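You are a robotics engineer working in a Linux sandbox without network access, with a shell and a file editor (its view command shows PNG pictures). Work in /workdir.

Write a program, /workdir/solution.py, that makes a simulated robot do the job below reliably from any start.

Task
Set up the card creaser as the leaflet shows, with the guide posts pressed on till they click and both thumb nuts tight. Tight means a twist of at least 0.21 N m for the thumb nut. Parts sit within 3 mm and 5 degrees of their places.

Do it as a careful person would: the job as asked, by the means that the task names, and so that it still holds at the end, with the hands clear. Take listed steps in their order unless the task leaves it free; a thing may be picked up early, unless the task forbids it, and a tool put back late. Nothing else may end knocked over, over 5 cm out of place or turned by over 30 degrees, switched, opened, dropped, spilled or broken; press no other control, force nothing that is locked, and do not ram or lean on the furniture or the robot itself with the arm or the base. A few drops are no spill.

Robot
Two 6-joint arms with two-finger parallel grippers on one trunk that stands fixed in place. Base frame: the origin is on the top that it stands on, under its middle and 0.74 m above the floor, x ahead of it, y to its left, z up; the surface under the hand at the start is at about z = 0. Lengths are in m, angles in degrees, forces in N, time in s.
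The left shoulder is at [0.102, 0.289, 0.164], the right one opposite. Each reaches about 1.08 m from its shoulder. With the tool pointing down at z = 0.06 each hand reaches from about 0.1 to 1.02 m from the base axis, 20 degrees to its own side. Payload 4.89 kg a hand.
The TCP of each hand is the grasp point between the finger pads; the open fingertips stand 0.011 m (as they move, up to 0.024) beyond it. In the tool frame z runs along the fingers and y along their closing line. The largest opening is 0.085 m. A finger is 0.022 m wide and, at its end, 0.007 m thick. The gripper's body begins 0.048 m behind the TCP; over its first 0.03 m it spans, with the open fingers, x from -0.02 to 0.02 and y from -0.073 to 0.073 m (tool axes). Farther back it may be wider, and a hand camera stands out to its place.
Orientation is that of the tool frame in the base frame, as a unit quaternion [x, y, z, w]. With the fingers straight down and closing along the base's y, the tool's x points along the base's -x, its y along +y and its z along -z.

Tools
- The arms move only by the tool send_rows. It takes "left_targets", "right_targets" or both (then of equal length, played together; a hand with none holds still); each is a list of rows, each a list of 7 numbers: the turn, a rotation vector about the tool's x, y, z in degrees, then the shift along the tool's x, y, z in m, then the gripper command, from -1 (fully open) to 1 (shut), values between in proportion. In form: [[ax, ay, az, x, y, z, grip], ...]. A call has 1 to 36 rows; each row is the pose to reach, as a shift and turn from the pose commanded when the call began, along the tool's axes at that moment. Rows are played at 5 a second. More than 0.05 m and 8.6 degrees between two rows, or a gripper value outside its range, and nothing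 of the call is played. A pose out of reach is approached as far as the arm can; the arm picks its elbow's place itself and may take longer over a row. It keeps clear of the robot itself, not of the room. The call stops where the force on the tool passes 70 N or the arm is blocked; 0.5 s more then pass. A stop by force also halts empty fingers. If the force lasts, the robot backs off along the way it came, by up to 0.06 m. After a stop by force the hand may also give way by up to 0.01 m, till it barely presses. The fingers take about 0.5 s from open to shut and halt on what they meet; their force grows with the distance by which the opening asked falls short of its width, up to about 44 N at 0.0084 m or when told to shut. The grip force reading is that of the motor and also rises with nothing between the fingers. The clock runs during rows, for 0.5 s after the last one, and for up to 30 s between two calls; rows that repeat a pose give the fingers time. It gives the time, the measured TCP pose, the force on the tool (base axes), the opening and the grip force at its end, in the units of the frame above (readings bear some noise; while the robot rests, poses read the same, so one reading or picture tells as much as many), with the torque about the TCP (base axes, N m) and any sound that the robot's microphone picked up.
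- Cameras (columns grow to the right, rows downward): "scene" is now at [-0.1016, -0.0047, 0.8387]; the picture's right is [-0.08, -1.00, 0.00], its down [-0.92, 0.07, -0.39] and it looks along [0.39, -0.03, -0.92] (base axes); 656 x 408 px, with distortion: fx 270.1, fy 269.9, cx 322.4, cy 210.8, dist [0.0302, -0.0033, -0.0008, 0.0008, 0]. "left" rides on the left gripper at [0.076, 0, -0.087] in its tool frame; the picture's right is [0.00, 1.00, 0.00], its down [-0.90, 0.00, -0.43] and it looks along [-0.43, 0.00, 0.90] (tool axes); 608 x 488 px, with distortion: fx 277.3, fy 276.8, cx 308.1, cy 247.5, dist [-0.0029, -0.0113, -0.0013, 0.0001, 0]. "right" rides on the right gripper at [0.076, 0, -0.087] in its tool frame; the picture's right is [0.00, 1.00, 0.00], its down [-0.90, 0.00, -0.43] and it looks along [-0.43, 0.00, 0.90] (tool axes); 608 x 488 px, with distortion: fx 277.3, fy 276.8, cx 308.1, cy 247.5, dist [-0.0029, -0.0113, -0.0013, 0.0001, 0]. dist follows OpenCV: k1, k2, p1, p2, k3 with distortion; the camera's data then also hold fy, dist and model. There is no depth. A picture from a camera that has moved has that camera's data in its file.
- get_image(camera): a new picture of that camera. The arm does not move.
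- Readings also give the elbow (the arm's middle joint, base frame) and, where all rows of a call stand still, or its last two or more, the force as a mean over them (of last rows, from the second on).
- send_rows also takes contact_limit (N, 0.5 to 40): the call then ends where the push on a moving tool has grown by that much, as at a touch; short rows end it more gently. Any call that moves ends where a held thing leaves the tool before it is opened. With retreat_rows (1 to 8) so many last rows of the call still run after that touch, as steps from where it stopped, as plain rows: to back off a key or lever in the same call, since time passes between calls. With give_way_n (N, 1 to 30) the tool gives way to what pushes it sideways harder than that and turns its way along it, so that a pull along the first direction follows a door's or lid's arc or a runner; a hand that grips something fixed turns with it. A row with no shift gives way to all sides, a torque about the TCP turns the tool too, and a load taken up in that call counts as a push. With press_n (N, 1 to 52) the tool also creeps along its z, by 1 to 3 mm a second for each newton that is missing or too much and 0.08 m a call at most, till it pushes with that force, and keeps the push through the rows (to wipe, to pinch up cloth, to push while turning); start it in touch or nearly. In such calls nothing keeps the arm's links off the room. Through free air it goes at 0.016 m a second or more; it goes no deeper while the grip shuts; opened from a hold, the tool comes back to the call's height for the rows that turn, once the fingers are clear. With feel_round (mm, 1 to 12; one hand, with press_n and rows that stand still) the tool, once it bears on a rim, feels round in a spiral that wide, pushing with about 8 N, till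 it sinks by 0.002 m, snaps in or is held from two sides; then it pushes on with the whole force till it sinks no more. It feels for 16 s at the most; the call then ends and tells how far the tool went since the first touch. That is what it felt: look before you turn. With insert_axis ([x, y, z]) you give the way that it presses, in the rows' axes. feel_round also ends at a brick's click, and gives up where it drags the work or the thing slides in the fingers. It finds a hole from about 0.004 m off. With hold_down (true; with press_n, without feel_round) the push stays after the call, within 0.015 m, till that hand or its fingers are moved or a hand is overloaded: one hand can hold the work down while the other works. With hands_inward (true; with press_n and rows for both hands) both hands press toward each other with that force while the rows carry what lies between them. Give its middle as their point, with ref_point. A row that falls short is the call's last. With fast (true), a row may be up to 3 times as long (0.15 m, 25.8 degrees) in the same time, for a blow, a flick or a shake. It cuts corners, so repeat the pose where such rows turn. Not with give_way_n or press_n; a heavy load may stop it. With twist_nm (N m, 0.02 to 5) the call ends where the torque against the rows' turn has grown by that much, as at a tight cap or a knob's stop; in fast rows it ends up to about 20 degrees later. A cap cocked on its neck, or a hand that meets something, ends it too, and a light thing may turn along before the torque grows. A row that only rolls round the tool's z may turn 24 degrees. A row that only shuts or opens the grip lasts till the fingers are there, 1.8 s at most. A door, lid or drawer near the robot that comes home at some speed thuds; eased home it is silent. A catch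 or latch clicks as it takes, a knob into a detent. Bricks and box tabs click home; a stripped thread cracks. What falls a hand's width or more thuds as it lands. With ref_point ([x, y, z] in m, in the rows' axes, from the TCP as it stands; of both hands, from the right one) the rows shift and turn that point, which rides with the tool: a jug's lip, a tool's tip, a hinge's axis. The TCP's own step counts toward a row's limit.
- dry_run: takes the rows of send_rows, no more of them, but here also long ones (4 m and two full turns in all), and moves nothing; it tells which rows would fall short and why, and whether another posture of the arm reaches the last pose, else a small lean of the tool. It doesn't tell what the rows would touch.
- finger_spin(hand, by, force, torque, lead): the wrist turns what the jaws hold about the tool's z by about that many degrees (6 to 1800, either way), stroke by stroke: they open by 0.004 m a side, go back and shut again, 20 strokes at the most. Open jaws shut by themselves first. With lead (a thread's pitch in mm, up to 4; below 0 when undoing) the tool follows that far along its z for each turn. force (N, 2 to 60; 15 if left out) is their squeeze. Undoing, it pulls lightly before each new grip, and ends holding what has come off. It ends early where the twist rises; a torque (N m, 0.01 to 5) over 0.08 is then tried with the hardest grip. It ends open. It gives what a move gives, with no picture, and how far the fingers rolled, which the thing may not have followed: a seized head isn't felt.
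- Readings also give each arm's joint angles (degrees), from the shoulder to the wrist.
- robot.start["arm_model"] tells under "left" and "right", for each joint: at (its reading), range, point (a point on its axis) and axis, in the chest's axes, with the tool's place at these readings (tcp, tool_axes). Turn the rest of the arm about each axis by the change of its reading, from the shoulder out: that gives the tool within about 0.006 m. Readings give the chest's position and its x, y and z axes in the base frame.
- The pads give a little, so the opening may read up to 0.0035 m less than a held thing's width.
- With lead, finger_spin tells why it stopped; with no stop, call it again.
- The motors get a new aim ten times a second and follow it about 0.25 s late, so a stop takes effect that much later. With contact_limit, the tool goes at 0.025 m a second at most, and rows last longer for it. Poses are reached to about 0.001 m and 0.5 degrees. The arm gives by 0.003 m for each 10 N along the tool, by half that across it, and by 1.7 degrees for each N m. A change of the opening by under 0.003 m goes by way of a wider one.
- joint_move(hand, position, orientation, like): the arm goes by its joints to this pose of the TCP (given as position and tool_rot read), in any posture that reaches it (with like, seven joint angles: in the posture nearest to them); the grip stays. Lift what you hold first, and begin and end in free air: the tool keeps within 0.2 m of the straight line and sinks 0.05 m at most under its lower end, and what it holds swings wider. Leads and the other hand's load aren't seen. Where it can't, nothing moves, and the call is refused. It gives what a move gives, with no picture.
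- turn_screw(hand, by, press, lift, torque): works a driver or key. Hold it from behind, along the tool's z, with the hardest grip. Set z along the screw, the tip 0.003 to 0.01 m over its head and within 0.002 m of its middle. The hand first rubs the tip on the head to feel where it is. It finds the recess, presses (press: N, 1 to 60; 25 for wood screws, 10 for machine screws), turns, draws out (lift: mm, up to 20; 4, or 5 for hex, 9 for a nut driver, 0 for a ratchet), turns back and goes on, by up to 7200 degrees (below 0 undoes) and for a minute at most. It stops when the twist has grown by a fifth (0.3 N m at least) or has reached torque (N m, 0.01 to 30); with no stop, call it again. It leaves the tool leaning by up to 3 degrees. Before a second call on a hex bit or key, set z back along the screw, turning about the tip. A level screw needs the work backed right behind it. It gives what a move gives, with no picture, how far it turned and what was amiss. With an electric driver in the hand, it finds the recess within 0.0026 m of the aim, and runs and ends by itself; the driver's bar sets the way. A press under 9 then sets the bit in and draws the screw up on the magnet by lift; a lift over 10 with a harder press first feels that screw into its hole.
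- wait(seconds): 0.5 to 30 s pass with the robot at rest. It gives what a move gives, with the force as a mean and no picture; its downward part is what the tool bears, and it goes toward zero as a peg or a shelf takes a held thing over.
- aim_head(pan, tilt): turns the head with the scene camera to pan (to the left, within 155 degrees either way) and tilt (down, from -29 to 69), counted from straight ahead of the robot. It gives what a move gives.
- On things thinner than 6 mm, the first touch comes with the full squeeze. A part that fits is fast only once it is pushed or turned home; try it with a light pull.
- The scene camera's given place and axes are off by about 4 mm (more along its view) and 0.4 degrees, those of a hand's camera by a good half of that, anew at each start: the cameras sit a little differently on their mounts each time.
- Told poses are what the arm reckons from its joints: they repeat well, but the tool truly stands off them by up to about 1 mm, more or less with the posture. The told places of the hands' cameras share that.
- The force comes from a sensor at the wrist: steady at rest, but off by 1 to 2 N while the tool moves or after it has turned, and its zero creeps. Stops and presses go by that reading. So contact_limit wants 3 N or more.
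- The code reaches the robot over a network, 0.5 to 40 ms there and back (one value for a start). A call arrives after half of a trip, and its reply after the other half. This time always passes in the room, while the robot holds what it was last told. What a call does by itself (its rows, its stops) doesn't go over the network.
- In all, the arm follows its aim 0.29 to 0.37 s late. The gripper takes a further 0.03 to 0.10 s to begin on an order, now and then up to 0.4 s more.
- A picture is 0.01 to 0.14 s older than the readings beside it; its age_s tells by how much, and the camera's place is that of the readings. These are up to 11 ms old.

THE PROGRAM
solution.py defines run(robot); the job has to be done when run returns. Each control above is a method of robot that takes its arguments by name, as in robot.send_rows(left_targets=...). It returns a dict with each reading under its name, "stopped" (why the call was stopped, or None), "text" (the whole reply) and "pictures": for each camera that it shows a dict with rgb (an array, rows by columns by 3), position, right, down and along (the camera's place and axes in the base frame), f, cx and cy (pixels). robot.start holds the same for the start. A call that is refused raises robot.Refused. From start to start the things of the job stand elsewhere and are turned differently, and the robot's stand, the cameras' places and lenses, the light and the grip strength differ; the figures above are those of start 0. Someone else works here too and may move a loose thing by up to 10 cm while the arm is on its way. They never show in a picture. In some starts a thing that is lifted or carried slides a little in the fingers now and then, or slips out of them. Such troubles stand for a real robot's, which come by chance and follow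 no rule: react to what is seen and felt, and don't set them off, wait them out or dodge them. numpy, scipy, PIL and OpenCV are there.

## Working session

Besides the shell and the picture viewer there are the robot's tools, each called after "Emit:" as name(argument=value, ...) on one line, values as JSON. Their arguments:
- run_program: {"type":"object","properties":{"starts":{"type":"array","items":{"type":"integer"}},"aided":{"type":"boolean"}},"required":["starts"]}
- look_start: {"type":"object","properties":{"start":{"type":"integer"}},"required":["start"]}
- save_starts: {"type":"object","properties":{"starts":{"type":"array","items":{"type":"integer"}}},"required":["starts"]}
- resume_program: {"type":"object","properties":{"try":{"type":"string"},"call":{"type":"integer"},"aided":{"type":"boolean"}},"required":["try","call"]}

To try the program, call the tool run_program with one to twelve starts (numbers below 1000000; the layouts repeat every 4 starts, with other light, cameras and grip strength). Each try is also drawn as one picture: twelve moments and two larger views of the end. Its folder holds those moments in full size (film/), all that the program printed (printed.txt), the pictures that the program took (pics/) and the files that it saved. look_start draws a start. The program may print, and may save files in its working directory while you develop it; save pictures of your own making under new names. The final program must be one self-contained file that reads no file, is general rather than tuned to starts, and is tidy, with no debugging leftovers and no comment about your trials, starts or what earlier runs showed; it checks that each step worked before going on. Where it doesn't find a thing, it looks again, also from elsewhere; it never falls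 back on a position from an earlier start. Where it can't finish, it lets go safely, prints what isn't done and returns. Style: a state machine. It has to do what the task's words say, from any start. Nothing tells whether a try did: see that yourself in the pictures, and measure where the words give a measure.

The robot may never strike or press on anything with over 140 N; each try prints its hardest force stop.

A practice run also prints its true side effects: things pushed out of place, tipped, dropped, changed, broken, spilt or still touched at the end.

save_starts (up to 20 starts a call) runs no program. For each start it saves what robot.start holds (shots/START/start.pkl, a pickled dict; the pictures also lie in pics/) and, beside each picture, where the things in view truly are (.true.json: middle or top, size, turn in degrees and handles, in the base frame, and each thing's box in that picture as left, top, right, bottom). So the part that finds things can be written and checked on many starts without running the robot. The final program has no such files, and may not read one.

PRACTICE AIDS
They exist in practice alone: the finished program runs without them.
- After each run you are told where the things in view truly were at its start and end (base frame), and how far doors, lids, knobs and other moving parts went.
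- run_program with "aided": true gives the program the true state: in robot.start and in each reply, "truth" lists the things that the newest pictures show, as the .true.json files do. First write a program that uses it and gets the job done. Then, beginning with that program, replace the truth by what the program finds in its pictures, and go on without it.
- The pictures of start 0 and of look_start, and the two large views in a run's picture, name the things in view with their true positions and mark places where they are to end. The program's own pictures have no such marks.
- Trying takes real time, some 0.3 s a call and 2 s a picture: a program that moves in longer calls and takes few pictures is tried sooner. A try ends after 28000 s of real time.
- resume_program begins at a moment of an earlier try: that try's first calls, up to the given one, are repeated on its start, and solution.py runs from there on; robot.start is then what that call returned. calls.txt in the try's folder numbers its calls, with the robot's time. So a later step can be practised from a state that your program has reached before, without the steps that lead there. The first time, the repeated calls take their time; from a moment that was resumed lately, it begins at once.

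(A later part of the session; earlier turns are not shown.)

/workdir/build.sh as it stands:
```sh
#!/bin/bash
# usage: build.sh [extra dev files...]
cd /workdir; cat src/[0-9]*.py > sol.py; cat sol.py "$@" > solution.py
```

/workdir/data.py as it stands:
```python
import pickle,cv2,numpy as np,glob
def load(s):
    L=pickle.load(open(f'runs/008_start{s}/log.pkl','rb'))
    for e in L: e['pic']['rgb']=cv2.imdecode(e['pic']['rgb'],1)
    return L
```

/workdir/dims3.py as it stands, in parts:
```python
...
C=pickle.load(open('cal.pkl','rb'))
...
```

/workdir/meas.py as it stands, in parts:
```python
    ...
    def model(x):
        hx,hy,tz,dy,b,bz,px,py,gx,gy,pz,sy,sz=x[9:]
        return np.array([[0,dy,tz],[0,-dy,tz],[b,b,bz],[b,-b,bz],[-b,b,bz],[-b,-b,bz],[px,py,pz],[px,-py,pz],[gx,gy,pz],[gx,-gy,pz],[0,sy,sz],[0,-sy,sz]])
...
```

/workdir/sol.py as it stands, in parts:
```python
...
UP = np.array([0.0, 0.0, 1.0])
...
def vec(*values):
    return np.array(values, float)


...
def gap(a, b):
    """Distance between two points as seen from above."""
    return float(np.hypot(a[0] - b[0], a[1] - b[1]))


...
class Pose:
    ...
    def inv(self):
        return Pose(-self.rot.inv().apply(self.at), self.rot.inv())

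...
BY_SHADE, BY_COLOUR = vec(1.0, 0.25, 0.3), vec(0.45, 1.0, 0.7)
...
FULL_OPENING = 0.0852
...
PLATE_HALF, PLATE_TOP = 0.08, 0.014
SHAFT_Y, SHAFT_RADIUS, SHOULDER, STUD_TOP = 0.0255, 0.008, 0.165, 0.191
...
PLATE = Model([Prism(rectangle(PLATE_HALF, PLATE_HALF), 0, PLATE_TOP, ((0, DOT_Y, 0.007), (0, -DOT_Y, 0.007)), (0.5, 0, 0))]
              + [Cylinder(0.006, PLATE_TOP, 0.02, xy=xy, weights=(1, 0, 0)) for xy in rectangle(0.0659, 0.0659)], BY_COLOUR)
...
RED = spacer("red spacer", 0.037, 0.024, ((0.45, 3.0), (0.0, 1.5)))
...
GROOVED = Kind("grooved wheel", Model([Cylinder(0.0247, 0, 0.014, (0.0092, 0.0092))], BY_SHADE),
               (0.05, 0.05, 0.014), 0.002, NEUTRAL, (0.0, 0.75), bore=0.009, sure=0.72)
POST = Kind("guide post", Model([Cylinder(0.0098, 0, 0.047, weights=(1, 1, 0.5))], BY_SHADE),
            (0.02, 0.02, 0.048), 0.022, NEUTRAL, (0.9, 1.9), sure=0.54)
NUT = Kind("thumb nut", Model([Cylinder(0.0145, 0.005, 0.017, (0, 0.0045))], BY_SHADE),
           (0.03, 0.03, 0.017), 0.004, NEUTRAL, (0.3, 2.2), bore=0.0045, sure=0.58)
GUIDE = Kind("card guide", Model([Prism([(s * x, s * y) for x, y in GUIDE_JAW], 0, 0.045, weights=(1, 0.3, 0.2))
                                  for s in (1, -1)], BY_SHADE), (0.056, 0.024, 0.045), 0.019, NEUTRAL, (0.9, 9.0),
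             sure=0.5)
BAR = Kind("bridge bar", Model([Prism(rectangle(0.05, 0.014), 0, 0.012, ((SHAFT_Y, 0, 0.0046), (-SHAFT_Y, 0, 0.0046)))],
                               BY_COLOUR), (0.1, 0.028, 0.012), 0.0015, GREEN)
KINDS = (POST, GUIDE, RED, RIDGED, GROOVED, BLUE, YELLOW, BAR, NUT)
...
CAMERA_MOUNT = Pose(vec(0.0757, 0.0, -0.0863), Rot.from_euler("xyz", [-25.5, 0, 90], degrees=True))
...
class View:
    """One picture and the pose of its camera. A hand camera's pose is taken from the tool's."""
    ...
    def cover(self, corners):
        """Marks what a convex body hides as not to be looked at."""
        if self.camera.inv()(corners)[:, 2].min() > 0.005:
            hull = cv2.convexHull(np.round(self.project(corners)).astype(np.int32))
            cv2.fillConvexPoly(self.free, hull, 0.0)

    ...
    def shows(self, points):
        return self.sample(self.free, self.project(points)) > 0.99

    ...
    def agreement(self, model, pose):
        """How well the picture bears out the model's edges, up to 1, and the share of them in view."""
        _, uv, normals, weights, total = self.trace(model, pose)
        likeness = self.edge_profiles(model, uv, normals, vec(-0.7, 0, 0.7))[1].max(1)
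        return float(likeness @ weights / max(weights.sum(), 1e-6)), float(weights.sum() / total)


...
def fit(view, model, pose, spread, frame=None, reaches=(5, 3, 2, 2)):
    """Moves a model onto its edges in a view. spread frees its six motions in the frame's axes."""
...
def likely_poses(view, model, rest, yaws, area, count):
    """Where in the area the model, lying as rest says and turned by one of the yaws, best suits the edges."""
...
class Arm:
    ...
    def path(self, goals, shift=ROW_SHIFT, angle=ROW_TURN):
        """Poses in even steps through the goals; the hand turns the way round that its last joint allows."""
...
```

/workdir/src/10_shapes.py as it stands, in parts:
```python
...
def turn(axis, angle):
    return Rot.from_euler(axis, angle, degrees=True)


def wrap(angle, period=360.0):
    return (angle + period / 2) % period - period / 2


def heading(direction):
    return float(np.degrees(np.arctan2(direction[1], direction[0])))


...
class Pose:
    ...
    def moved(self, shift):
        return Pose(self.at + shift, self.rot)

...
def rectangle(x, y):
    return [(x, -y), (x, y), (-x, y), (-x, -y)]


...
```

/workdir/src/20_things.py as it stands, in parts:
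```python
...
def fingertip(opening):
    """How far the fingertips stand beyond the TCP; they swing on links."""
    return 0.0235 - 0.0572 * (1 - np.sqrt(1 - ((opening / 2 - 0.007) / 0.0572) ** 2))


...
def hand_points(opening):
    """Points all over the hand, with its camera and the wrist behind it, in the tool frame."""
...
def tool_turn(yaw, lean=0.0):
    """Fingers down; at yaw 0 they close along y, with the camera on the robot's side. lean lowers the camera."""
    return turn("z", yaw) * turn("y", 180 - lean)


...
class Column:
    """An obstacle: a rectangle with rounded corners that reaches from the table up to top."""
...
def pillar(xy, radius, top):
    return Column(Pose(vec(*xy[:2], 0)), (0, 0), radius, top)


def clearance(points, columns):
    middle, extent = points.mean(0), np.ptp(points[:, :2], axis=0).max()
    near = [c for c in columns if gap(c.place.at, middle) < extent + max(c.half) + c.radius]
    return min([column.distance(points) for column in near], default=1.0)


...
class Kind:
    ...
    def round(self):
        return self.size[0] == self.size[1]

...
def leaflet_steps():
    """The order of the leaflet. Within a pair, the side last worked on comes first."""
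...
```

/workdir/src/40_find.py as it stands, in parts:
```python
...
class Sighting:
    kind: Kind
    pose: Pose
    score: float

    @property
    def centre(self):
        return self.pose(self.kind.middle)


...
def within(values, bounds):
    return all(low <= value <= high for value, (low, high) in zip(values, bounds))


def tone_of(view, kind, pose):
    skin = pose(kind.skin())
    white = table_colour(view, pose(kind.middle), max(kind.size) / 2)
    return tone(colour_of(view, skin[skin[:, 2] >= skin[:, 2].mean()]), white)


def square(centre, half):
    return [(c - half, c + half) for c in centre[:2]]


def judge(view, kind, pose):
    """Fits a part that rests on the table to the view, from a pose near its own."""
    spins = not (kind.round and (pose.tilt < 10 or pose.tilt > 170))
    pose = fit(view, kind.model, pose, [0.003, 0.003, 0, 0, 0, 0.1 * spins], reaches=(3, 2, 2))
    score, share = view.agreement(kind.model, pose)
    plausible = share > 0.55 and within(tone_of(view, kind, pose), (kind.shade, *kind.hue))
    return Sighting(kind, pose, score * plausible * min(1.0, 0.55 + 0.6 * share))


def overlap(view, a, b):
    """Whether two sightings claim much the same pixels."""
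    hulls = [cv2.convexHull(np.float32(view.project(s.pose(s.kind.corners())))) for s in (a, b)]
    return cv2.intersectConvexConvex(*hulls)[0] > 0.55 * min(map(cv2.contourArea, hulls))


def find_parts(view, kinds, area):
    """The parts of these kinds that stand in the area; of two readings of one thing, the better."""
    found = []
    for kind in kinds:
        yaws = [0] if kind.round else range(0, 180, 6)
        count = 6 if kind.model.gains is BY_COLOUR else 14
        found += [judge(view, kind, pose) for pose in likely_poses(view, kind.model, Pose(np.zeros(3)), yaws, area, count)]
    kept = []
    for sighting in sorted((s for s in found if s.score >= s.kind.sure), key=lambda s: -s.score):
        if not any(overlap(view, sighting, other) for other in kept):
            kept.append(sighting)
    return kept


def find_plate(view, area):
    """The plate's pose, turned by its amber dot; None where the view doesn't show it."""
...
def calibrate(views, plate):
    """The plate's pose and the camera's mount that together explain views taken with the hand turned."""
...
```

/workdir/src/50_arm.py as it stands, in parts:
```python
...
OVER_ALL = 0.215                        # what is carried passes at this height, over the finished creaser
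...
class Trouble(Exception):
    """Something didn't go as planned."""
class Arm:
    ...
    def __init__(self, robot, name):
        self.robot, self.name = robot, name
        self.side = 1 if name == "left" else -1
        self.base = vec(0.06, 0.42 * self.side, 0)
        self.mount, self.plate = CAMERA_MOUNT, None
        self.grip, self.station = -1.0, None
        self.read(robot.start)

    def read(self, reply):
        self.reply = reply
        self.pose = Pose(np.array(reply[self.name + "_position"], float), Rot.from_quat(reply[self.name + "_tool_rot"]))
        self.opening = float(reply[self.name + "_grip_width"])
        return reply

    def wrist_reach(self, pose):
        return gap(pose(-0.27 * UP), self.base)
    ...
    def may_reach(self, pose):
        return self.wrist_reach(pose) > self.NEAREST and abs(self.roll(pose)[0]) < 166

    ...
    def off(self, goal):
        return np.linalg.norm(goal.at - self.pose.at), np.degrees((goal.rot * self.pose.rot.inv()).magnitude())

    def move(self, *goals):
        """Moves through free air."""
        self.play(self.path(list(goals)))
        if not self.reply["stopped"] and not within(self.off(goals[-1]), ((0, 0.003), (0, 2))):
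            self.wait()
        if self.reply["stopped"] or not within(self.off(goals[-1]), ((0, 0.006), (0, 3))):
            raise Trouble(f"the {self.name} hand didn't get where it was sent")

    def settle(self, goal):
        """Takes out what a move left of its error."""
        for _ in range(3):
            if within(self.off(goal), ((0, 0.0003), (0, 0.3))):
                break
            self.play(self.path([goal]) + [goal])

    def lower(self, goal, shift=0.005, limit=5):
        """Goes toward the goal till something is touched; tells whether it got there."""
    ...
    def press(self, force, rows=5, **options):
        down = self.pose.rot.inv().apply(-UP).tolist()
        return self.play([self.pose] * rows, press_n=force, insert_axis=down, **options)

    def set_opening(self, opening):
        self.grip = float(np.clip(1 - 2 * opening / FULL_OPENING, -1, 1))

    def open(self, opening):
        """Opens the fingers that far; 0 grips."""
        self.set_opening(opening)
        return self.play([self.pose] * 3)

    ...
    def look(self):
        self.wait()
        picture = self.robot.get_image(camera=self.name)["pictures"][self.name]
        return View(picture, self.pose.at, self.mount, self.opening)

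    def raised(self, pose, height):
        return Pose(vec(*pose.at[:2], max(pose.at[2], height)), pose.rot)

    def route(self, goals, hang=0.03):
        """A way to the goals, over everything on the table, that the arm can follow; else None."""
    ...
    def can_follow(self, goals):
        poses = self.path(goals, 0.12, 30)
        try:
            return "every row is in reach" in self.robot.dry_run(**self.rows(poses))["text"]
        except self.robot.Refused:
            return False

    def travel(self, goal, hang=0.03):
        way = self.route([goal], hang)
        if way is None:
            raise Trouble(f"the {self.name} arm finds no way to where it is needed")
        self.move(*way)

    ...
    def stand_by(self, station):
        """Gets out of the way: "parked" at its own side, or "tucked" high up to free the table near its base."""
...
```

```bash
cd /workdir && python3 - <<'E'
s=open('src/50_arm.py').read()
s=s.replace("self.grip, self.station = -1.0, None","self.grip, self.station, self.heard = -1.0, None, \"\"")
s=s.replace('''        return reply

    def wrist''','''        self.heard += "".join(line for line in reply.get("text", "").splitlines() if line.startswith("heard"))
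        return reply

    def wrist''')
open('src/50_arm.py','w').write(s)
s=open('src/40_find.py').read()
s=s.replace("    score: float\n","    score: float\n    range: float = 0.0\n")
s=s.replace("min(1.0, 0.55 + 0.6 * share))","min(1.0, 0.55 + 0.6 * share),\n                    float(np.linalg.norm(view.camera.at - pose.at)))")
open('src/40_find.py','w').write(s)
E
cat > src/60_table.py <<'E'


# ---------------------------------------------------------------- what stands where

WORK_AREA = [(-0.02, 0.58), (-0.48, 0.52)]
ROBOT_FEET = [pillar((0, 0), 0.052, 1.0), pillar((0.06, 0.42), 0.078, 0.24), pillar((0.06, -0.42), 0.078, 0.24)]


def column_of(kind, pose):
    corners = pose(kind.corners())
    top = corners[:, 2].max()
    if kind.round and abs(pose.tilt - 90) > 80:
        return pillar(pose.at, kind.size[0] / 2, top)
    middle, sides, angle = cv2.minAreaRect(np.float32(corners[:, :2]))
    return Column(Pose(vec(*middle, 0), turn("z", angle)), tuple(np.divide(sides, 2)), 0.0, top)


class Table:
    """The loose parts as last seen, and the steps that are done."""

    def __init__(self):
        self.loose, self.done = [], []

    def fixed(self, plate):
        return (ROBOT_FEET + [Column(plate, (PLATE_HALF, PLATE_HALF), 0.0, 0.026)]
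                + [pillar(plate(vec(0, y, 0)), SHAFT_RADIUS, STUD_TOP) for y in (SHAFT_Y, -SHAFT_Y)]
                + [column_of(step.kind, plate * step.seat) for step in self.done])

    def obstacles(self, plate, but=None):
        return self.fixed(plate) + [column_of(part.kind, part.pose) for part in self.loose if part is not but]

    def mask_creaser(self, view, plate):
        view.cover(plate(np.array([(*xy, z) for xy in rectangle(PLATE_HALF, PLATE_HALF) for z in (0, PLATE_TOP)])))
        for y in (SHAFT_Y, -SHAFT_Y):
            view.cover(plate(np.array([(dx, y + dy, z) for dx, dy in rectangle(0.008, 0.008) for z in (0, STUD_TOP)])))
        for step in self.done:
            view.cover((plate * step.seat)(step.kind.corners()))

    def note(self, view, plate, area, kinds):
        """Brings the loose parts in the area up to date from a view, and gives those that it shows."""
        self.mask_creaser(view, plate)
        fixed = self.fixed(plate)
        seen = [part for part in find_parts(view, kinds, area) if clearance(part.centre[None], fixed) > 0.006]
        for old in list(self.loose):
            rivals = [new for new in seen if gap(new.centre, old.centre) < 0.4 * (new.kind.size[1] + old.kind.size[1])]
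            if any(new.range > old.range + 0.1 and (new.kind is not old.kind or gap(new.centre, old.centre) < 0.004)
                   for new in rivals):
                seen = [new for new in seen if new not in rivals]
            elif rivals or self.is_gone(view, old, seen):
                self.loose.remove(old)
        self.loose += seen
        return seen

    @staticmethod
    def is_gone(view, part, seen):
        again = judge(view, part.kind, part.pose)
        return (again.range < max(0.3, part.range) and view.agreement(part.kind.model, part.pose)[1] > 0.85
                and again.score < 0.7 * part.kind.sure and not any(overlap(view, part, other) for other in seen))

    def forget(self, part):
        self.loose = [other for other in self.loose if other is not part]
E
cat > src/70_job.py <<'E'


# ---------------------------------------------------------------- the job

PAD_BITE = 0.006                        # the point that is gripped lies this far up from the fingertips
FINGER_ROOM = 0.016                     # the fingers come down this much wider than the part
HOVER = 0.115
PALM_ON_STUD = 0.144                    # the lowest that the TCP can go over a shaft
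PIN_TOP = 0.026
NUT_PITCH_MM, NUT_TORQUE = 1.25, 0.3
TRIES_PER_STEP = 9


@dataclass
class Grasp:
    tool: Pose
    held: Pose                          # the part in the tool frame
    width: float


class Job:
    """The state machine: each state does its piece of work and returns the next state."""

    def __init__(self, robot):
        self.robot = robot
        self.arms = [Arm(robot, "right"), Arm(robot, "left")]
        self.arm = self.arms[0]
        self.table = Table()
        self.todo = leaflet_steps()
        self.rough_plate = self.part = self.grasp = self.held = None
        self.tries = 0

    def run(self):
        state = self.locate_plate
        while state:
            try:
                state = state()
            except (Trouble, self.robot.Refused) as trouble:
                print(f"{self.todo[0] if self.todo else 'finishing'}: {trouble}")
                state = self.after_trouble(state)

    # ------------------------------------------------------------ helpers

    @property
    def step(self):
        return self.todo[0]

    @property
    def hang(self):
        """How far what the hand carries can reach under the TCP."""
        if self.held is None:
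            return 0.03
        return max(0.03, np.linalg.norm(self.held(self.step.kind.corners())[:, ::2], axis=1).max())

    def other(self, arm):
        return self.arms[arm is self.arms[0]]

    def take_over(self, arm, idle_station="parked"):
        """Makes this arm the working one, with the other out of its way."""
        idle = self.other(arm)
        if idle.station is None and arm.station != "tucked":
            idle.stand_by("parked")
        if idle.station != idle_station or arm.station == "tucked":
            for each in sorted(self.arms, key=lambda a: a.station == "tucked"):
                each.stand_by("parked")
            idle.stand_by(idle_station)
        self.arm, arm.station = arm, None

    def observe(self, area):
        kinds = [kind for kind in KINDS if any(step.kind is kind for step in self.todo)]
        return self.table.note(self.arm.look(), self.arm.plate, area, kinds)

    def known(self):
        return [part for part in self.table.loose if part.kind is self.step.kind]

    def look_toward(self, spot, bearings):
        """Looks at a spot of the table from the first bearing that the arm can take, from high up."""
        self.arm.set_opening(FULL_OPENING)
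        for bearing in bearings:
            stand = Pose(vec(*spot[:2], 0.25) + turn("z", bearing).apply([0.05, 0, 0]), tool_turn(bearing))
            way = self.arm.route([stand])
            if way:
                self.arm.move(*way)
                return self.observe(square(spot, 0.22))
        return []

    def grasps(self, part, leans):
        kind, width = part.kind, part.kind.size[1]
        yaws = range(-180, 180, 15) if kind.round else (part.pose.yaw, part.pose.yaw + 180)
        for yaw, lean in product(yaws, leans):
            lowest = 0.0015 + PAD_BITE * np.cos(np.radians(lean)) + 0.011 * abs(np.sin(np.radians(lean)))
            bite = part.pose(UP * max(kind.grip + PAD_BITE, lowest))
            rot = tool_turn(yaw, lean)
            tool = Pose(bite - rot.apply(UP * (fingertip(width) - PAD_BITE)), rot)
            yield Grasp(tool, tool.inv() * Pose(part.pose.at, turn("z", yaw)), width)

    def rank_grasps(self, arm, part, leans):
        """The grasps that leave room round the hand, best first."""
        obstacles = self.table.obstacles(self.plate_for(arm), but=part)
        ranked, hand = [], None
        for grasp in self.grasps(part, leans):
            if not arm.may_reach(grasp.tool):
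                continue
            hand = hand_points(grasp.width + FINGER_ROOM) if hand is None else hand
            points = grasp.tool(hand)
            room = clearance(points, obstacles)
            roll, yaw = arm.roll(grasp.tool)
            here = arm.roll(arm.pose)[1] if arm is self.arm and gap(arm.pose.at, part.centre) < 0.03 else None
            cost = (-1000 * min(room, 0.02) + 0.5 * (180 - grasp.tool.tilt) + 0.1 * max(0, abs(roll) - 120)
                    + 60 * max(0, points[:, 0].max() - 0.48)
                    + (0.02 * abs(yaw - self.fitting_yaw(arm)) if here is None else 0.2 * min(abs(yaw - here), 30)))
            if room > 0.003:
                ranked.append((cost, grasp))
        return [grasp for _, grasp in sorted(ranked, key=lambda entry: entry[0])]

    def plate_for(self, arm):
        return arm.plate or self.rough_plate

    def fitting_yaw(self, arm):
        """The hand works across the shafts, with its camera on the outer side of the one it fits to."""
        return arm.plate.yaw - 90 * (np.sign(self.step.seat.at[1]) or arm.side)

    def hover_over(self, tool):
        return Pose(vec(*tool.at[:2], max(HOVER, tool.at[2] + 0.05)), tool.rot)

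    def first_way(self, grasps):
        for grasp in grasps[:16]:
            way = self.arm.route([self.hover_over(grasp.tool), grasp.tool])
            if way:
                return grasp, way[:-1]
        return None, None

    def holds(self):
        return abs(self.arm.opening - self.grasp.width + 0.0008) < 0.003

    def tool_for(self, part_pose, level=None):
        """The tool's pose that puts the held part there, or straight over there with its underside at level."""
        return part_pose.moved(UP * (0 if level is None else level - part_pose.at[2])) * self.held.inv()

    def seats(self):
        """The poses in which the held part may go to its seat, best first."""
        arm, kind = self.arm, self.step.kind
        at = arm.plate(self.step.seat.at)
        outer = self.fitting_yaw(arm)
        if self.step.seat.at[2] > PLATE_TOP or kind is RED:
            yaws = [outer, outer + 180]
            if kind is BAR:
                yaws.sort(key=lambda yaw: abs(wrap(yaw - self.grasp.tool.rot.as_euler("ZYX", degrees=True)[0] - 180)))
            return [Pose(at, turn("z", yaw)) for yaw in yaws]
        hand = hand_points(self.grasp.width + 0.008)
        columns = [c for c in self.table.fixed(arm.plate) if c.top > PIN_TOP]
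        picked = heading(self.grasp.tool.rot.apply([0, 1, 0])) - 90
        ranked = []
        for yaw in np.add.outer((outer, outer + 180), np.arange(-15, 15.1, 1.5) if kind.round else [0]).ravel():
            seat = Pose(at, turn("z", yaw))
            room = clearance(self.tool_for(seat)(hand), columns)
            if room > 0.001:
                ranked.append((-1000 * room + 0.02 * abs(wrap(yaw - picked)) // 1.8, seat))
        return [seat for _, seat in sorted(ranked, key=lambda entry: entry[0])]

    def see_held(self):
        """Measures the part in the fingers again; tells whether it is still there."""
        view = self.arm.look()
        if not self.holds():
            return False
        self.held = find_held(view, self.step.kind, self.held) or self.held
        return True

    def let_go(self):
        self.arm.open(self.grasp.width + 0.008)
        self.held = None
        self.arm.move(self.arm.raised(self.arm.pose, OVER_ALL + 0.03))

    # ------------------------------------------------------------ states: getting to know the table

    def locate_plate(self):
        self.rough_plate = find_plate(View(self.robot.start["pictures"]["scene"]), WORK_AREA)
        for pan, tilt in ((0, 67), (25, 55), (-25, 55)):
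            if self.rough_plate:
                return self.calibrate_hands
            for arm in self.arms:
                arm.stand_by("parked")
            self.robot.aim_head(pan=pan, tilt=tilt)
            self.rough_plate = find_plate(View(self.robot.get_image(camera="scene")["pictures"]["scene"]), WORK_AREA)
        if self.rough_plate:
            return self.calibrate_hands
        print("the base plate is nowhere to be seen")
        return self.finish

    def calibrate_hands(self):
        arm = next((arm for arm in self.arms[::-1] if arm.plate is None), None)
        if arm is None:
            return self.choose
        self.take_over(arm)
        views = []
        for yaw in (-90, 0, 90, 180):
            arm.travel(self.rough_plate * Pose(UP * 0.235, tool_turn(-arm.side * yaw)), hang=0.02)
            views.append(arm.look())
        found = [plate for plate in (find_plate(view, square(self.rough_plate.at, 0.04)) for view in views) if plate]
        if not found:
            raise Trouble(f"the {arm.name} camera doesn't show the base plate")
        plate, mount = calibrate(views, Pose(np.mean([plate.at for plate in found], axis=0), found[0].rot))
        if min(view.agreement(PLATE, plate)[0] for view in views) < 0.55:
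            self.rough_plate = found[0]
            raise Trouble(f"the {arm.name} camera's views of the base plate don't agree")
        arm.plate, arm.mount, self.rough_plate = plate, mount, plate
        for view in views:
            self.table.note(view, plate, WORK_AREA, KINDS)
        self.look_toward(plate.at + vec(0.03, 0.2 * arm.side, 0), [-arm.side * b for b in (180, 135, 90)])
        return self.calibrate_hands

    def search(self):
        """Looks for the part that is needed: round where it was last, then all over the table."""
        if self.part is not None and self.arm.station is None:
            last, yaw = self.part.centre, self.arm.roll(self.arm.pose)[1]
            for swing in (0, 120, -120):
                self.look_toward(last, [yaw + swing, yaw + 1.5 * swing + 30])
                if any(gap(part.centre, last) < 0.15 for part in self.known()):
                    return self.choose
        middle = self.arm.plate.at
        spots = [vec(x, y, 0) for x, y in product((0.13, 0.38), (-0.28, -0.08, 0.16, 0.34))]
        for spot in sorted(spots, key=lambda spot: (spot[1] < 0) ^ (self.arm.side < 0)):
            if self.known():
                return self.choose
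            near = min(self.arms, key=lambda arm: gap(arm.base, spot))
            crossing = gap(near.base, spot) < 0.25
            self.take_over(self.other(near) if crossing else near, "tucked" if crossing else "parked")
            self.look_toward(spot + 0.25 * (middle - spot), heading(spot - middle) + vec(0, 45, -45, 90, -90, 180))
        if self.known():
            return self.choose
        print(f"no {self.step.kind.name} is to be seen")
        return self.finish

    # ------------------------------------------------------------ states: fetching a part

    def choose(self):
        if not self.todo:
            return self.finish
        self.tries += 1
        if self.tries > TRIES_PER_STEP:
            return self.finish
        if not self.known():
            return self.search
        side = np.sign(self.step.seat.at[1])
        self.part = max(self.known(), key=lambda part: side * part.centre[1] + 4 * min(part.score - part.kind.sure, 0.12))
        return self.approach

    def approach(self):
        """Brings a hand over the part: the near one, else the far one, with the fingers leaning if need be."""
        near = min(self.arms, key=lambda arm: gap(arm.base, self.part.centre))
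        far = self.other(near)
        leaning = (15, -15, 30, -30)
        for arm, idle, leans in ((near, "parked", (0,)), (far, "tucked", (0,)),
                                 (far, "tucked", leaning), (near, "parked", leaning)):
            grasps = self.rank_grasps(arm, self.part, leans)
            if not grasps:
                continue
            self.take_over(arm, idle)
            self.grasp, way = self.first_way(grasps)
            if way:
                arm.set_opening(self.grasp.width + FINGER_ROOM)
                arm.move(*way)
                return self.aim
        self.table.forget(self.part)
        raise Trouble("no hand can get at it")

    def aim(self):
        """Looks at the part from close over it, since it may have been moved."""
        seen = self.observe(square(self.part.centre, 0.13))
        same = [part for part in seen if part.kind is self.part.kind and gap(part.centre, self.part.centre) < 0.12]
        if not same:
            self.table.forget(self.part)
            return self.search
        self.part = min(same, key=lambda part: gap(part.centre, self.part.centre))
        lean = [self.lean_of(self.grasp.tool)]
        for grasp in self.rank_grasps(self.arm, self.part, lean)[:1]:
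            shift, swing = self.arm.off(self.hover_over(grasp.tool))
            if shift < 0.012 and swing < 8 and self.arm.can_follow([self.hover_over(grasp.tool), grasp.tool]):
                self.grasp = grasp
                return self.pick
        self.tries += 1
        return self.approach if self.tries <= TRIES_PER_STEP else self.finish

    @staticmethod
    def lean_of(tool):
        return -float(np.degrees(np.arcsin(np.clip(tool.rot.apply([1, 0, 0])[2], -1, 1))))

    def pick(self):
        arm, kind = self.arm, self.step.kind
        hover = self.hover_over(self.grasp.tool)
        arm.move(hover)
        arrived = arm.lower(self.grasp.tool)
        view = arm.look()
        self.table.mask_creaser(view, arm.plate)
        part = judge(view, kind, self.part.pose)
        if not arrived or part.score < 0.6 * kind.sure or gap(part.centre, self.part.centre) > 0.004:
            arm.move(hover)
            self.tries += 1
            return self.aim if self.tries <= TRIES_PER_STEP else self.finish
        tool = self.grasp.tool.moved(part.centre - self.part.centre)
        arm.settle(tool)
        arm.open(0)
        offset = arm.pose.inv()((tool * self.grasp.held).at) - self.grasp.held.at
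        self.held = self.grasp.held.moved(offset * [1, 0, 1])
        if not self.holds():
            self.let_go()
            raise Trouble("the fingers didn't close on it")
        self.table.forget(self.part)
        arm.move(arm.raised(arm.pose, OVER_ALL + self.hang))
        return self.carry

    def carry(self):
        """Takes the part over its seat and measures how it sits in the fingers there."""
        for _ in range(3):
            if not self.holds():
                return self.lost
            if not self.sits_well():
                return self.set_down
            for self.seat in self.seats()[:8]:
                way = self.arm.route([self.tool_for(self.seat, OVER_ALL), self.tool_for(self.seat, self.release_level())], self.hang)
                if way:
                    break
            else:
                return self.set_down
            self.arm.move(*way[:-1])
            if not self.see_held():
                return self.lost
            if self.sits_well() and within(self.arm.off(self.tool_for(self.seat, OVER_ALL)), ((0, 0.002), (0, 1.5))):
                return self.fit_part
        return self.set_down

    def sits_well(self):
        """Whether the part is held straight enough to be fitted; a nut has to turn about the tool's axis."""
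        swing, aside = 180 - self.held.tilt, abs(self.held(self.step.kind.middle)[0])
        return swing < 2.5 and aside < 0.0012 if self.step.kind is NUT else swing < 8 and aside < 0.006

    def release_level(self):
        """How low the hand can take the part; on a shaft the palm meets the stud, and the part slides the rest."""
        level = self.seat.at[2]
        on_shaft = self.step.seat.at[0] == 0
        return level + on_shaft * max(0.0, PALM_ON_STUD - self.tool_for(self.seat).at[2])

    def set_down(self):
        """Stands the held part on a free spot, to take it afresh."""
        arm, kind = self.arm, self.step.kind
        obstacles = self.table.obstacles(arm.plate)
        spots = [vec(x, y, 0) for x, y in product(np.arange(0.12, 0.43, 0.02), np.arange(-0.22, 0.3, 0.02))
                 if min(gap((x, y), each.base) for each in self.arms) > 0.3]
        spots.sort(key=lambda spot: 0.1 * gap(spot, arm.pose.at) - min(clearance(spot[None], obstacles), 0.08))
        hand, yaw = hand_points(self.grasp.width + 0.008), arm.roll(arm.pose)[1]
        for spot, swing in product(spots[:12], (0, 45, -45, 90, -90, 135, -135, 180)):
            place = Pose(spot, turn("z", yaw + swing))
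            tool = self.tool_for(place)
            if min(clearance(points, obstacles) for points in (tool(hand), place(kind.corners()))) < 0.01:
                continue
            way = arm.route([self.tool_for(place, 0.03), tool], self.hang)
            if way:
                arm.move(*way[:-1])
                if not self.see_held():
                    return self.lost
                arm.lower(self.tool_for(place, -0.003), 0.003, 4)
                self.let_go()
                self.part = Sighting(kind, place, 1.0, 0.3)
                self.table.loose.append(self.part)
                return self.choose
        raise Trouble("there is no free spot to put it down")

    def lost(self):
        print(f"{self.step}: it slipped out of the fingers")
        self.held = None
        self.arm.move(self.arm.raised(self.arm.pose, OVER_ALL + 0.03))
        self.arm.open(FULL_OPENING)
        return self.search

    # ------------------------------------------------------------ states: fitting a part

    def line_up(self, level):
        self.arm.settle(self.tool_for(self.seat, (self.arm.pose * self.held).at[2]))
        if not self.arm.lower(self.tool_for(self.seat, level)):
            return False
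        self.arm.settle(self.tool_for(self.seat, level))
        return True

    def fit_part(self):
        arm, kind = self.arm, self.step.kind
        on_pins = kind in (POST, GUIDE)
        entry = PIN_TOP if on_pins else STUD_TOP if kind in (BAR, NUT) else SHOULDER
        if not self.line_up(entry + 0.005) and on_pins:
            return self.draw_back
        if on_pins:
            if not self.see_held():
                return self.lost
            arm.settle(self.tool_for(self.seat, entry + 0.005))
        if not self.holds():
            return self.lost
        arm.heard = ""
        goal = STUD_TOP - 0.004 if kind is NUT else self.release_level()

        def short_by():
            return (arm.pose * self.held).at[2] - goal

        sliding = goal > self.seat.at[2] and kind is not NUT
        bottom = self.tool_for(self.seat, goal - (0 if sliding else 0.003))
        arm.lower(bottom, 0.004 if entry == SHOULDER else 0.002, 4)
        if short_by() > 0.002 and entry != SHOULDER:
            arm.press({POST: 16, NUT: 6}.get(kind, 10), 7)
        for width in (3, 5):
            if short_by() > 0.002:
                arm.press({POST: 20, NUT: 8}.get(kind, 10), 3, feel_round=width)
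            if short_by() > 0.002 and entry == SHOULDER:
                arm.lower(arm.pose.moved(UP * (bottom.at[2] - arm.pose.at[2])), limit=6)
        for force in (22, 35):
            if kind is POST and "snap" not in arm.heard and short_by() < 0.004:
                arm.press(force, 6)
        if not self.holds():
            return self.lost
        if short_by() > 0.003 or (kind is POST and "snap" not in arm.heard):
            return self.draw_back
        if kind is NUT:
            return self.tighten
        self.let_go()
        return self.check

    def draw_back(self):
        print(f"{self.step}: it didn't go on, trying again")
        self.arm.move(self.arm.raised(self.arm.pose, self.tool_for(self.seat, OVER_ALL).at[2]))
        self.tries += 1
        return self.carry if self.tries % 3 else self.set_down

    def tighten(self):
        arm = self.arm
        arm.press(6, 3)
        self.held = None
        for _ in range(4):
            reply = arm.read(self.robot.finger_spin(hand=arm.name, by=1200, force=15, torque=NUT_TORQUE, lead=NUT_PITCH_MM))
            arm.set_opening(arm.opening)
            if reply["stopped"]:
                break
        arm.move(arm.raised(arm.pose, OVER_ALL + 0.03))
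        if "torque asked for" not in (reply["stopped"] or ""):
            raise Trouble("it didn't come tight")
        return self.check

    def check(self):
        """Looks at the part from the side of the creaser: it has to be in its seat."""
        arm, kind = self.arm, self.step.kind
        arm.set_opening(FULL_OPENING)
        arm.move(arm.pose * Pose(vec(0.05, 0, 0)))
        view = arm.look()
        seat = arm.plate * self.step.seat
        pose = fit(view, kind.model, seat, [0.0005, 0.0005, 0.003, 0, 0, 0 if kind.round else 0.05], reaches=(3, 2, 2))
        self.checked = view.agreement(kind.model, pose), (pose.at - seat.at) * 1000
        print(f"{self.step}: done")
        self.table.done.append(self.todo.pop(0))
        self.part, self.tries = None, 0
        return self.choose

    # ------------------------------------------------------------ states: ending

    def after_trouble(self, failed):
        self.tries += 1
        if failed == self.finish:
            return None
        if self.tries > TRIES_PER_STEP or failed == self.set_down:
            return self.finish
        if self.held is not None:
            return self.set_down
        return self.choose if all(arm.plate for arm in self.arms) else self.calibrate_hands

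    def finish(self):
        print("not done: " + ", ".join(map(str, self.todo)) if self.todo else "the card creaser is set up")
        for arm in sorted(self.arms, key=lambda a: a.station == "tucked"):
            arm.stand_by("parked")
        return None


def run(robot):
    Job(robot).run()
E
cat > dev.py <<'E'


# ================= development logging only =================
import pickle, time, traceback
np.set_printoptions(precision=4, suppress=True, linewidth=200)
LOG=[]; TXT=[]; CUR={'state':None,'truth':None,'job':None}
def say(*a): TXT.append(' '.join(map(str,a)))
_print=print
def print(*a): say('>>',*a); _print(*a)
class Proxy:
    def __init__(s,r): s._r=r; s.start=r.start; s.Refused=r.Refused; s.t=0
    def __getattr__(s,name):
        f=getattr(s._r,name)
        def call(**kw):
            try: rep=f(**kw)
            except s.Refused as e: say('  REFUSED',name,e); raise
            s.n=getattr(s,'n',0)+1
            j=CUR['job']
            if name=='get_image':
                p=dict(rep['pictures'][kw['camera']]); p['rgb']=cv2.imencode('.png',p['rgb'])[1]
                a=[a for a in j.arms if a.name==kw['camera']]
                e=dict(state=CUR['state'],step=str(j.todo[0]) if j.todo else None,cam=kw['camera'],pic=p,truth=rep.get('truth'),t=s.t,ndone=len(j.table.done))
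                P=lambda q: None if q is None else (q.at,q.rot.as_quat())
                if a: a=a[0]; e.update(tcp=a.pose.at,opening=a.opening,mount=P(a.mount),plate=P(a.plate),held=P(j.held),part=None if j.part is None else P(j.part.pose))
                LOG.append(e); say('  #%d pic'%s.n,len(LOG)-1)
            elif name=='dry_run':
                if 'every row' not in rep['text']: say('  dry:',rep['text'][:150].replace('\n',' | '))
            elif name!='wait':
                s.t=rep['time_s']; n='left' if 'left_targets' in kw or kw.get('hand')=='left' else 'right'
                std=('time_s','left','right','chest','head','stops so','truth')
                ex=[l[:110] for l in rep['text'].split('\n') if not l.startswith(std)]
                o={k:v for k,v in kw.items() if 'targets' not in k and k not in('insert_axis','hand')}
                R=Rot.from_quat(rep[n+'_tool_rot'])
                say('  #%d'%s.n,s.t,n[0],len(kw.get(n+'_targets',[])),o or '',rep[n+'_position'],'yaw %.1f tilt %.1f'%(wrap(heading(R.apply([0,1,0]))-90),180-Pose(0,R).tilt),'F',rep.get(n+'_mean force',rep[n+'_ft_force']),'Tz',rep[n+'_ft_torque'][2],'w',rep[n+'_grip_width'],ex or '')
            return rep
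        return call
def _wrap(name):
    f=getattr(Job,name)
    def g(self):
        CUR['state']=name; say('==',name,self.todo[0] if self.todo else '',self.tries)
        if name in('approach','aim','pick') and self.part: say('  part',self.part.centre,'tilt %.0f'%self.part.pose.tilt,'%.2f'%self.part.score)
        r=f(self)
        if name=='check': say('  CHECK',getattr(self,'checked',None))
        if name in('calibrate_hands','search'):
            for p in self.table.loose: say('    map',p.kind.name,p.centre,'%.0f %.0f %.2f %.2f'%(p.pose.yaw,p.pose.tilt,p.score,p.range))
            for a in self.arms:
                if a.plate: say('    plate',a.name,a.plate.at,'%.2f'%a.plate.yaw,a.mount.at-CAMERA_MOUNT.at)
        return r
    setattr(Job,name,g)
for _n in 'locate_plate calibrate_hands search choose approach aim pick carry set_down lost fit_part draw_back tighten check finish prove_tight review push_home'.split():
    if hasattr(Job,_n): _wrap(_n)
_fh=find_held
def find_held(view,kind,expected,*a):
    r=_fh(view,kind,expected,*a)
    say('  HELD',kind.name,expected.at*1000,None if r is None else ((r.at-expected.at)*1000,'swing %.1f'%(180-r.tilt),np.round(view.agreement(kind.model,view.tool*r),2)))
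    return r
_judge=judge
def judge(view,kind,pose):
    r=_judge(view,kind,pose)
    if CUR['state']=='pick': say('  JUDGE %.2f'%r.score,(r.pose.at-pose.at)*1000,np.round(view.agreement(kind.model,r.pose),2),np.round(tone_of(view,kind,r.pose),2))
    return r
def run(robot):
    j=CUR['job']=Job(Proxy(robot))
    if 'HOOK' in globals(): HOOK(j)
    try: j.run()
    except Exception: say(traceback.format_exc()); _print(traceback.format_exc()[-600:])
    open('log.txt','w').write('\n'.join(TXT)); pickle.dump(LOG,open('log.pkl','wb'))
E
cat > /tmp/hook.py <<'E'
def HOOK(j): j.todo=j.todo[:7]
E
./build.sh dev.py /tmp/hook.py; python3 -c "import solution"; cat > fake.py <<'E'
# offline smoke test with stored pictures
from data import *
import solution as S, numpy as np, pickle, time
from solution import *
L=load(4); st=pickle.load(open('shots/4/start.pkl','rb')); C=pickle.load(open('cal.pkl','rb'))
class R: start=st; Refused=ValueError
j=Job(R())
for a in j.arms: a.plate,a.mount=C[4,a.name]
for e in L[:4]+L[7:11]:
    a=j.arms[e['cam']=='left']; t=time.time()
    j.table.note(View(e['pic'],np.array(e['rep'][a.name+'_position']),a.mount,.0852),a.plate,WORK_AREA,KINDS); _=time.time()-t
for p in j.table.loose: S._print(p.kind.name,p.centre,round(p.score,2),round(p.range,2))
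while j.todo:
    j.tries=0; j.choose(); t=time.time()
    a=min(j.arms,key=lambda a:gap(a.base,j.part.centre)); G=j.rank_grasps(a,j.part,(0,))
    if not G: a=j.other(a); G=j.rank_grasps(a,j.part,(0,))
    j.arm=a; j.grasp=G[0]; j.held=G[0].held; seats=j.seats(); j.seat=seats[0]
    S._print(j.step,a.name,j.part.centre,len(G),round(a.roll(G[0].tool)[1]),G[0].tool.at,[round(s.yaw,1) for s in seats[:4]],round(j.release_level(),4),j.sits_well(),round(j.hang,3),round(time.time()-t,1))
    j.table.forget(j.part); j.table.done.append(j.todo.pop(0))
E
time python3 fake.py
```

```text
blue spacer [ 0.3012 -0.3101  0.034 ] 0.89 0.54
blue spacer [0.3397 0.3298 0.034 ] 0.91 0.46
guide post [ 0.3419 -0.2331  0.024 ] 0.8 0.49
card guide [0.4403 0.1246 0.0225] 0.75 0.38
yellow spacer [0.3604 0.0609 0.009 ] 0.98 0.33
red spacer [0.3127 0.2109 0.0185] 0.96 0.36
yellow spacer [ 0.2939 -0.11    0.009 ] 0.96 0.36
red spacer [ 0.0822 -0.0447  0.0185] 0.96 0.41
ridged wheel [0.2755 0.2726 0.007 ] 0.91 0.39
grooved wheel [ 0.2152 -0.2013  0.007 ] 0.87 0.42
ridged wheel [0.1205 0.235  0.007 ] 0.66 0.42
thumb nut [ 0.1188 -0.2136  0.0085] 0.64 0.46
thumb nut [0.1894 0.3353 0.0085] 0.64 0.45
guide post [0.1984 0.2471 0.024 ] 0.62 0.4
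guide post on the black side right [ 0.3419 -0.2331  0.024 ] 22 90 [ 0.3419 -0.2331  0.0454] [79.6, -100.4, 78.1, 81.1] 0.014 True 0.047 0.0
guide post on the amber side right [0.1984 0.2471 0.024 ] 22 -45 [0.1984 0.2471 0.0454] [-79.4, 100.6, -77.9, -80.9] 0.014 True 0.047 0.0
card guide left [0.4403 0.1246 0.0225] 2 -105 [0.4403 0.1246 0.0423] [-90.2, 89.8] 0.014 True 0.051 0.0
red spacer on the amber side left [0.3127 0.2109 0.0185] 23 -90 [0.3127 0.2109 0.0471] [-90.2, 89.8] 0.0969 True 0.049 0.0Traceback (most recent call last):
  File "/workdir/fake.py", line 17, in <module>
    j.arm=a; j.grasp=G[0]; j.held=G[0].held; seats=j.seats(); j.seat=seats[0]
                     ~^^^
IndexError: list index out of range

real	0m21.231s
user	0m27.635s
sys	0m0.835s
```

```bash
cd /workdir && sed -i 's/^ROBOT_FEET = .*/ROBOT_FEET = [pillar((0, 0), 0.05, 0.06), pillar((0.06, 0.42), 0.078, 0.1), pillar((0.06, -0.42), 0.078, 0.1)]/' src/60_table.py && ./build.sh dev.py /tmp/hook.py && sed -i 's/^    j.table.note(View\(.*\); _=time.time()-t/    r=j.table.note(View\1; S._print([(p.kind.name[:6],round(p.score,2)) for p in r])/' fake.py && time python3 fake.py
```

```text
[('red sp', 0.96), ('yellow', 0.95), ('yellow', 0.92), ('blue s', 0.89), ('groove', 0.89), ('card g', 0.74), ('thumb ', 0.73), ('guide ', 0.7)]
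[('red sp', 0.96), ('yellow', 0.94), ('yellow', 0.93), ('blue s', 0.93), ('groove', 0.91), ('ridged', 0.79), ('thumb ', 0.76), ('thumb ', 0.75), ('card g', 0.74), ('guide ', 0.65), ('guide ', 0.57)]
[('red sp', 0.97), ('red sp', 0.94), ('yellow', 0.94), ('blue s', 0.9), ('ridged', 0.78), ('thumb ', 0.72), ('ridged', 0.67), ('guide ', 0.66), ('card g', 0.63)]
[('yellow', 0.97), ('red sp', 0.96), ('yellow', 0.95), ('red sp', 0.95), ('groove', 0.9), ('ridged', 0.85), ('thumb ', 0.79), ('thumb ', 0.72), ('ridged', 0.68), ('guide ', 0.63)]
[('red sp', 0.97), ('yellow', 0.95), ('red sp', 0.95), ('blue s', 0.9), ('ridged', 0.84), ('thumb ', 0.73), ('ridged', 0.71), ('card g', 0.67)]
[('yellow', 0.96), ('red sp', 0.95), ('yellow', 0.94), ('blue s', 0.91), ('groove', 0.89), ('ridged', 0.88), ('ridged', 0.87), ('thumb ', 0.86), ('card g', 0.79), ('guide ', 0.76), ('guide ', 0.73), ('thumb ', 0.67)]
[('red sp', 0.96), ('yellow', 0.96), ('yellow', 0.95), ('groove', 0.91), ('thumb ', 0.88), ('guide ', 0.8), ('card g', 0.75)]
[('yellow', 0.98), ('red sp', 0.96), ('yellow', 0.96), ('red sp', 0.96), ('ridged', 0.91), ('groove', 0.87), ('ridged', 0.66), ('thumb ', 0.64), ('thumb ', 0.64), ('guide ', 0.62)]
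blue spacer [ 0.3012 -0.3101  0.034 ] 0.89 0.54
blue spacer [0.3397 0.3298 0.034 ] 0.91 0.46
guide post [ 0.3419 -0.2331  0.024 ] 0.8 0.49
card guide [0.4403 0.1246 0.0225] 0.75 0.38
yellow spacer [0.3604 0.0609 0.009 ] 0.98 0.33
red spacer [0.3127 0.2109 0.0185] 0.96 0.36
yellow spacer [ 0.2939 -0.11    0.009 ] 0.96 0.36
red spacer [ 0.0822 -0.0447  0.0185] 0.96 0.41
ridged wheel [0.2755 0.2726 0.007 ] 0.91 0.39
grooved wheel [ 0.2152 -0.2013  0.007 ] 0.87 0.42
ridged wheel [0.1205 0.235  0.007 ] 0.66 0.42
thumb nut [ 0.1188 -0.2136  0.0085] 0.64 0.46
thumb nut [0.1894 0.3353 0.0085] 0.64 0.45
guide post [0.1984 0.2471 0.024 ] 0.62 0.4
guide post on the black side right [ 0.3419 -0.2331  0.024 ] 22 90 [ 0.3419 -0.2331  0.0454] [79.6, -100.4, 78.1, 81.1] 0.014 True 0.047 0.0
guide post on the amber side right [0.1984 0.2471 0.024 ] 22 -45 [0.1984 0.2471 0.0454] [-79.4, 100.6, -77.9, -80.9] 0.014 True 0.047 0.0
card guide left [0.4403 0.1246 0.0225] 2 -105 [0.4403 0.1246 0.0423] [-90.2, 89.8] 0.014 True 0.051 0.0
red spacer on the amber side left [0.3127 0.2109 0.0185] 23 -90 [0.3127 0.2109 0.0471] [-90.2, 89.8] 0.0969 True 0.049 0.0
red spacer on the black side right [ 0.0822 -0.0447  0.0185] 17 135 [ 0.0822 -0.0447  0.0471] [90.1, -89.9] 0.0969 True 0.049 0.0
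grooved wheel on the black side right [ 0.2152 -0.2013  0.007 ] 22 90 [ 0.2152 -0.2013  0.0226] [90.1, -89.9] 0.1214 True 0.034 0.0
ridged wheel on the amber side right [0.2755 0.2726 0.007 ] 18 0 [0.2755 0.2726 0.0226] [-89.9, 90.1] 0.1214 True 0.034 0.0
blue spacer on the amber side left [0.3397 0.3298 0.034 ] 22 -90 [0.3397 0.3298 0.0711] [-90.2, 89.8] 0.0729 True 0.072 0.0
blue spacer on the black side right [ 0.3012 -0.3101  0.034 ] 22 90 [ 0.3012 -0.3101  0.0711] [90.1, -89.9] 0.0729 True 0.072 0.0
grooved wheel on the black side right [ 0.3012 -0.3101  0.034 ] 22 90 [ 0.3012 -0.3101  0.0711] [90.1, -89.9] 0.133 True 0.075 0.0
ridged wheel on the amber side right [0.1205 0.235  0.007 ] 22 -45 [0.1205 0.235  0.0226] [-89.9, 90.1] 0.133 True 0.034 0.0
yellow spacer on the amber side left [0.3604 0.0609 0.009 ] 8 -180 [0.3604 0.0609 0.0251] [-90.2, 89.8] 0.147 True 0.03 0.0
yellow spacer on the black side right [ 0.2939 -0.11    0.009 ] 22 90 [ 0.2939 -0.11    0.0251] [90.1, -89.9] 0.147 True 0.03 0.0
bridge bar right [ 0.2939 -0.11    0.009 ] 22 90 [ 0.2939 -0.11    0.0251] [90.1, -89.9] 0.165 True 0.056 0.0
thumb nut on the amber side right [0.1894 0.3353 0.0085] 20 15 [0.1894 0.3353 0.0269] [-89.9, 90.1] 0.177 True 0.031 0.0
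thumb nut on the black side left [ 0.1188 -0.2136  0.0085] 22 45 [ 0.1188 -0.2136  0.0269] [89.8, -90.2] 0.177 True 0.031 0.0
real	0m21.611s
user	0m27.963s
sys	0m0.885s
```

```bash
cd /workdir && cat > /tmp/m.py <<'E'
import sys,time; sys.path.insert(0,'/workdir')
from dims3 import *
for s,i,v,T in views():
    if s!=4 or i not in (0,1,2,3,8): continue
    t=Table(); t.mask_creaser(v,C[4,'right'][0])
    for k,p in((BAR,Pose(vec(.424,-.14,0),turn('z',-115))),(GROOVED,Pose(vec(.068,-.119,0)))):
        j=judge(v,k,p); print(i,k.name,j.score,v.agreement(k.model,j.pose),np.round(tone_of(v,k,j.pose),2),[(q.at[:2]*1000).round() for q in likely_poses(v,k.model,Pose(np.zeros(3)),[0] if k.round else range(0,180,6),WORK_AREA,6)])
E
python3 /tmp/m.py
```

```text
0 bridge bar 0.0 (0.7245029507192173, 0.19661016949152527) [ 0.55 -0.34 -0.  ] [array([ 306., -336.]), array([ 309., -363.]), array([ 312., -381.]), array([ 61., -66.]), array([555., -84.]), array([ 555., -101.])]
0 grooved wheel 0.0 (0.9853005065324517, 0.010617760617760619) [0.01 0.05 0.02] [array([ 216., -206.]), array([ 297., -111.]), array([ 217., -191.]), array([363.,  60.]), array([ 121., -207.]), array([ 300., -293.])]
1 bridge bar 0.0 (0.8762442696535101, 0.2169491525423728) [ 0.52 -0.36 -0.04] [array([355., 358.]), array([544., -89.]), array([ 307., -323.]), array([306., 205.]), array([550., -77.]), array([328., 229.])]
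1 grooved wheel 0.0 (0.9170879726902702, 0.29941860465116277) [ 0.41 -0.02 -0.08] [array([ 216., -203.]), array([114., 237.]), array([274., 271.]), array([ 295., -110.]), array([361.,  60.]), array([ 213., -188.])]
2 bridge bar 0.0 (0.9443273983407283, 0.26731980405878225) [ 0.53 -0.36 -0.02] [array([343., 352.]), array([348., 370.]), array([ 45., -56.]), array([127., 420.]), array([130., 433.]), array([115., 382.])]
2 grooved wheel 0.0 (0.8901052848562752, 0.43313953488372103) [ 0.45 -0.04 -0.11] [array([274., 273.]), array([363.,  61.]), array([192., 325.]), array([450., 120.]), array([120., 232.]), array([336., 327.])]
3 bridge bar 0.0 (0.9341718666088865, 0.31525423728813545) [ 0.56 -0.31 -0.02] [array([ 37., -60.]), array([ 60., -53.]), array([ 87., -47.]), array([310., 246.]), array([310., 238.]), array([339., 354.])]
3 grooved wheel 0.0 (0.0, 0.0) [0.01 0.05 0.03] [array([ 216., -204.]), array([274., 271.]), array([ 292., -110.]), array([ 222., -189.]), array([ 124., -206.]), array([363.,  63.])]
8 bridge bar 0.0 (0.9423984142281475, 0.38237288135593206) [ 0.54 -0.35 -0.02] [array([355., 354.]), array([361., 366.]), array([ 309., -324.]), array([555., -78.]), array([547., -78.]), array([331., 229.])]
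8 grooved wheel 0.0 (0.9536315874826831, 0.29941860465116277) [ 0.4  -0.03 -0.1 ] [array([ 216., -203.]), array([115., 238.]), array([276., 271.]), array([ 295., -110.]), array([363.,  61.]), array([190., 330.])]
```

```bash
cd /workdir && python3 - <<'E'
s=open('src/40_find.py').read()
s=s.replace('''        count = 6 if kind.model.gains is BY_COLOUR else 14
        found += [judge(view, kind, pose) for pose in likely_poses(view, kind.model, Pose(np.zeros(3)), yaws, area, count)]
''','''        poses = likely_poses(view, kind.model, Pose(np.zeros(3)), yaws, area, 40)
        found += [judge(view, kind, pose) for pose in [pose for pose in poses if has_colour(view, kind, pose)][:10]]
''')
s=s.replace("within(tone_of(view, kind, pose), (kind.shade, *kind.hue))","has_colour(view, kind, pose)")
s=s.replace('''def square(''','''def has_colour(view, kind, pose):
    return within(tone_of(view, kind, pose), (kind.shade, *kind.hue))


def square(''')
open('src/40_find.py','w').write(s)
s=open('src/70_job.py').read()
s=s.replace("[-arm.side * b for b in (180, 135, 90)]","[arm.side * b for b in (90, 45, 0)]")
open('src/70_job.py','w').write(s)
E
./build.sh dev.py; python3 -c "import solution"
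```

```text
(no output)
```

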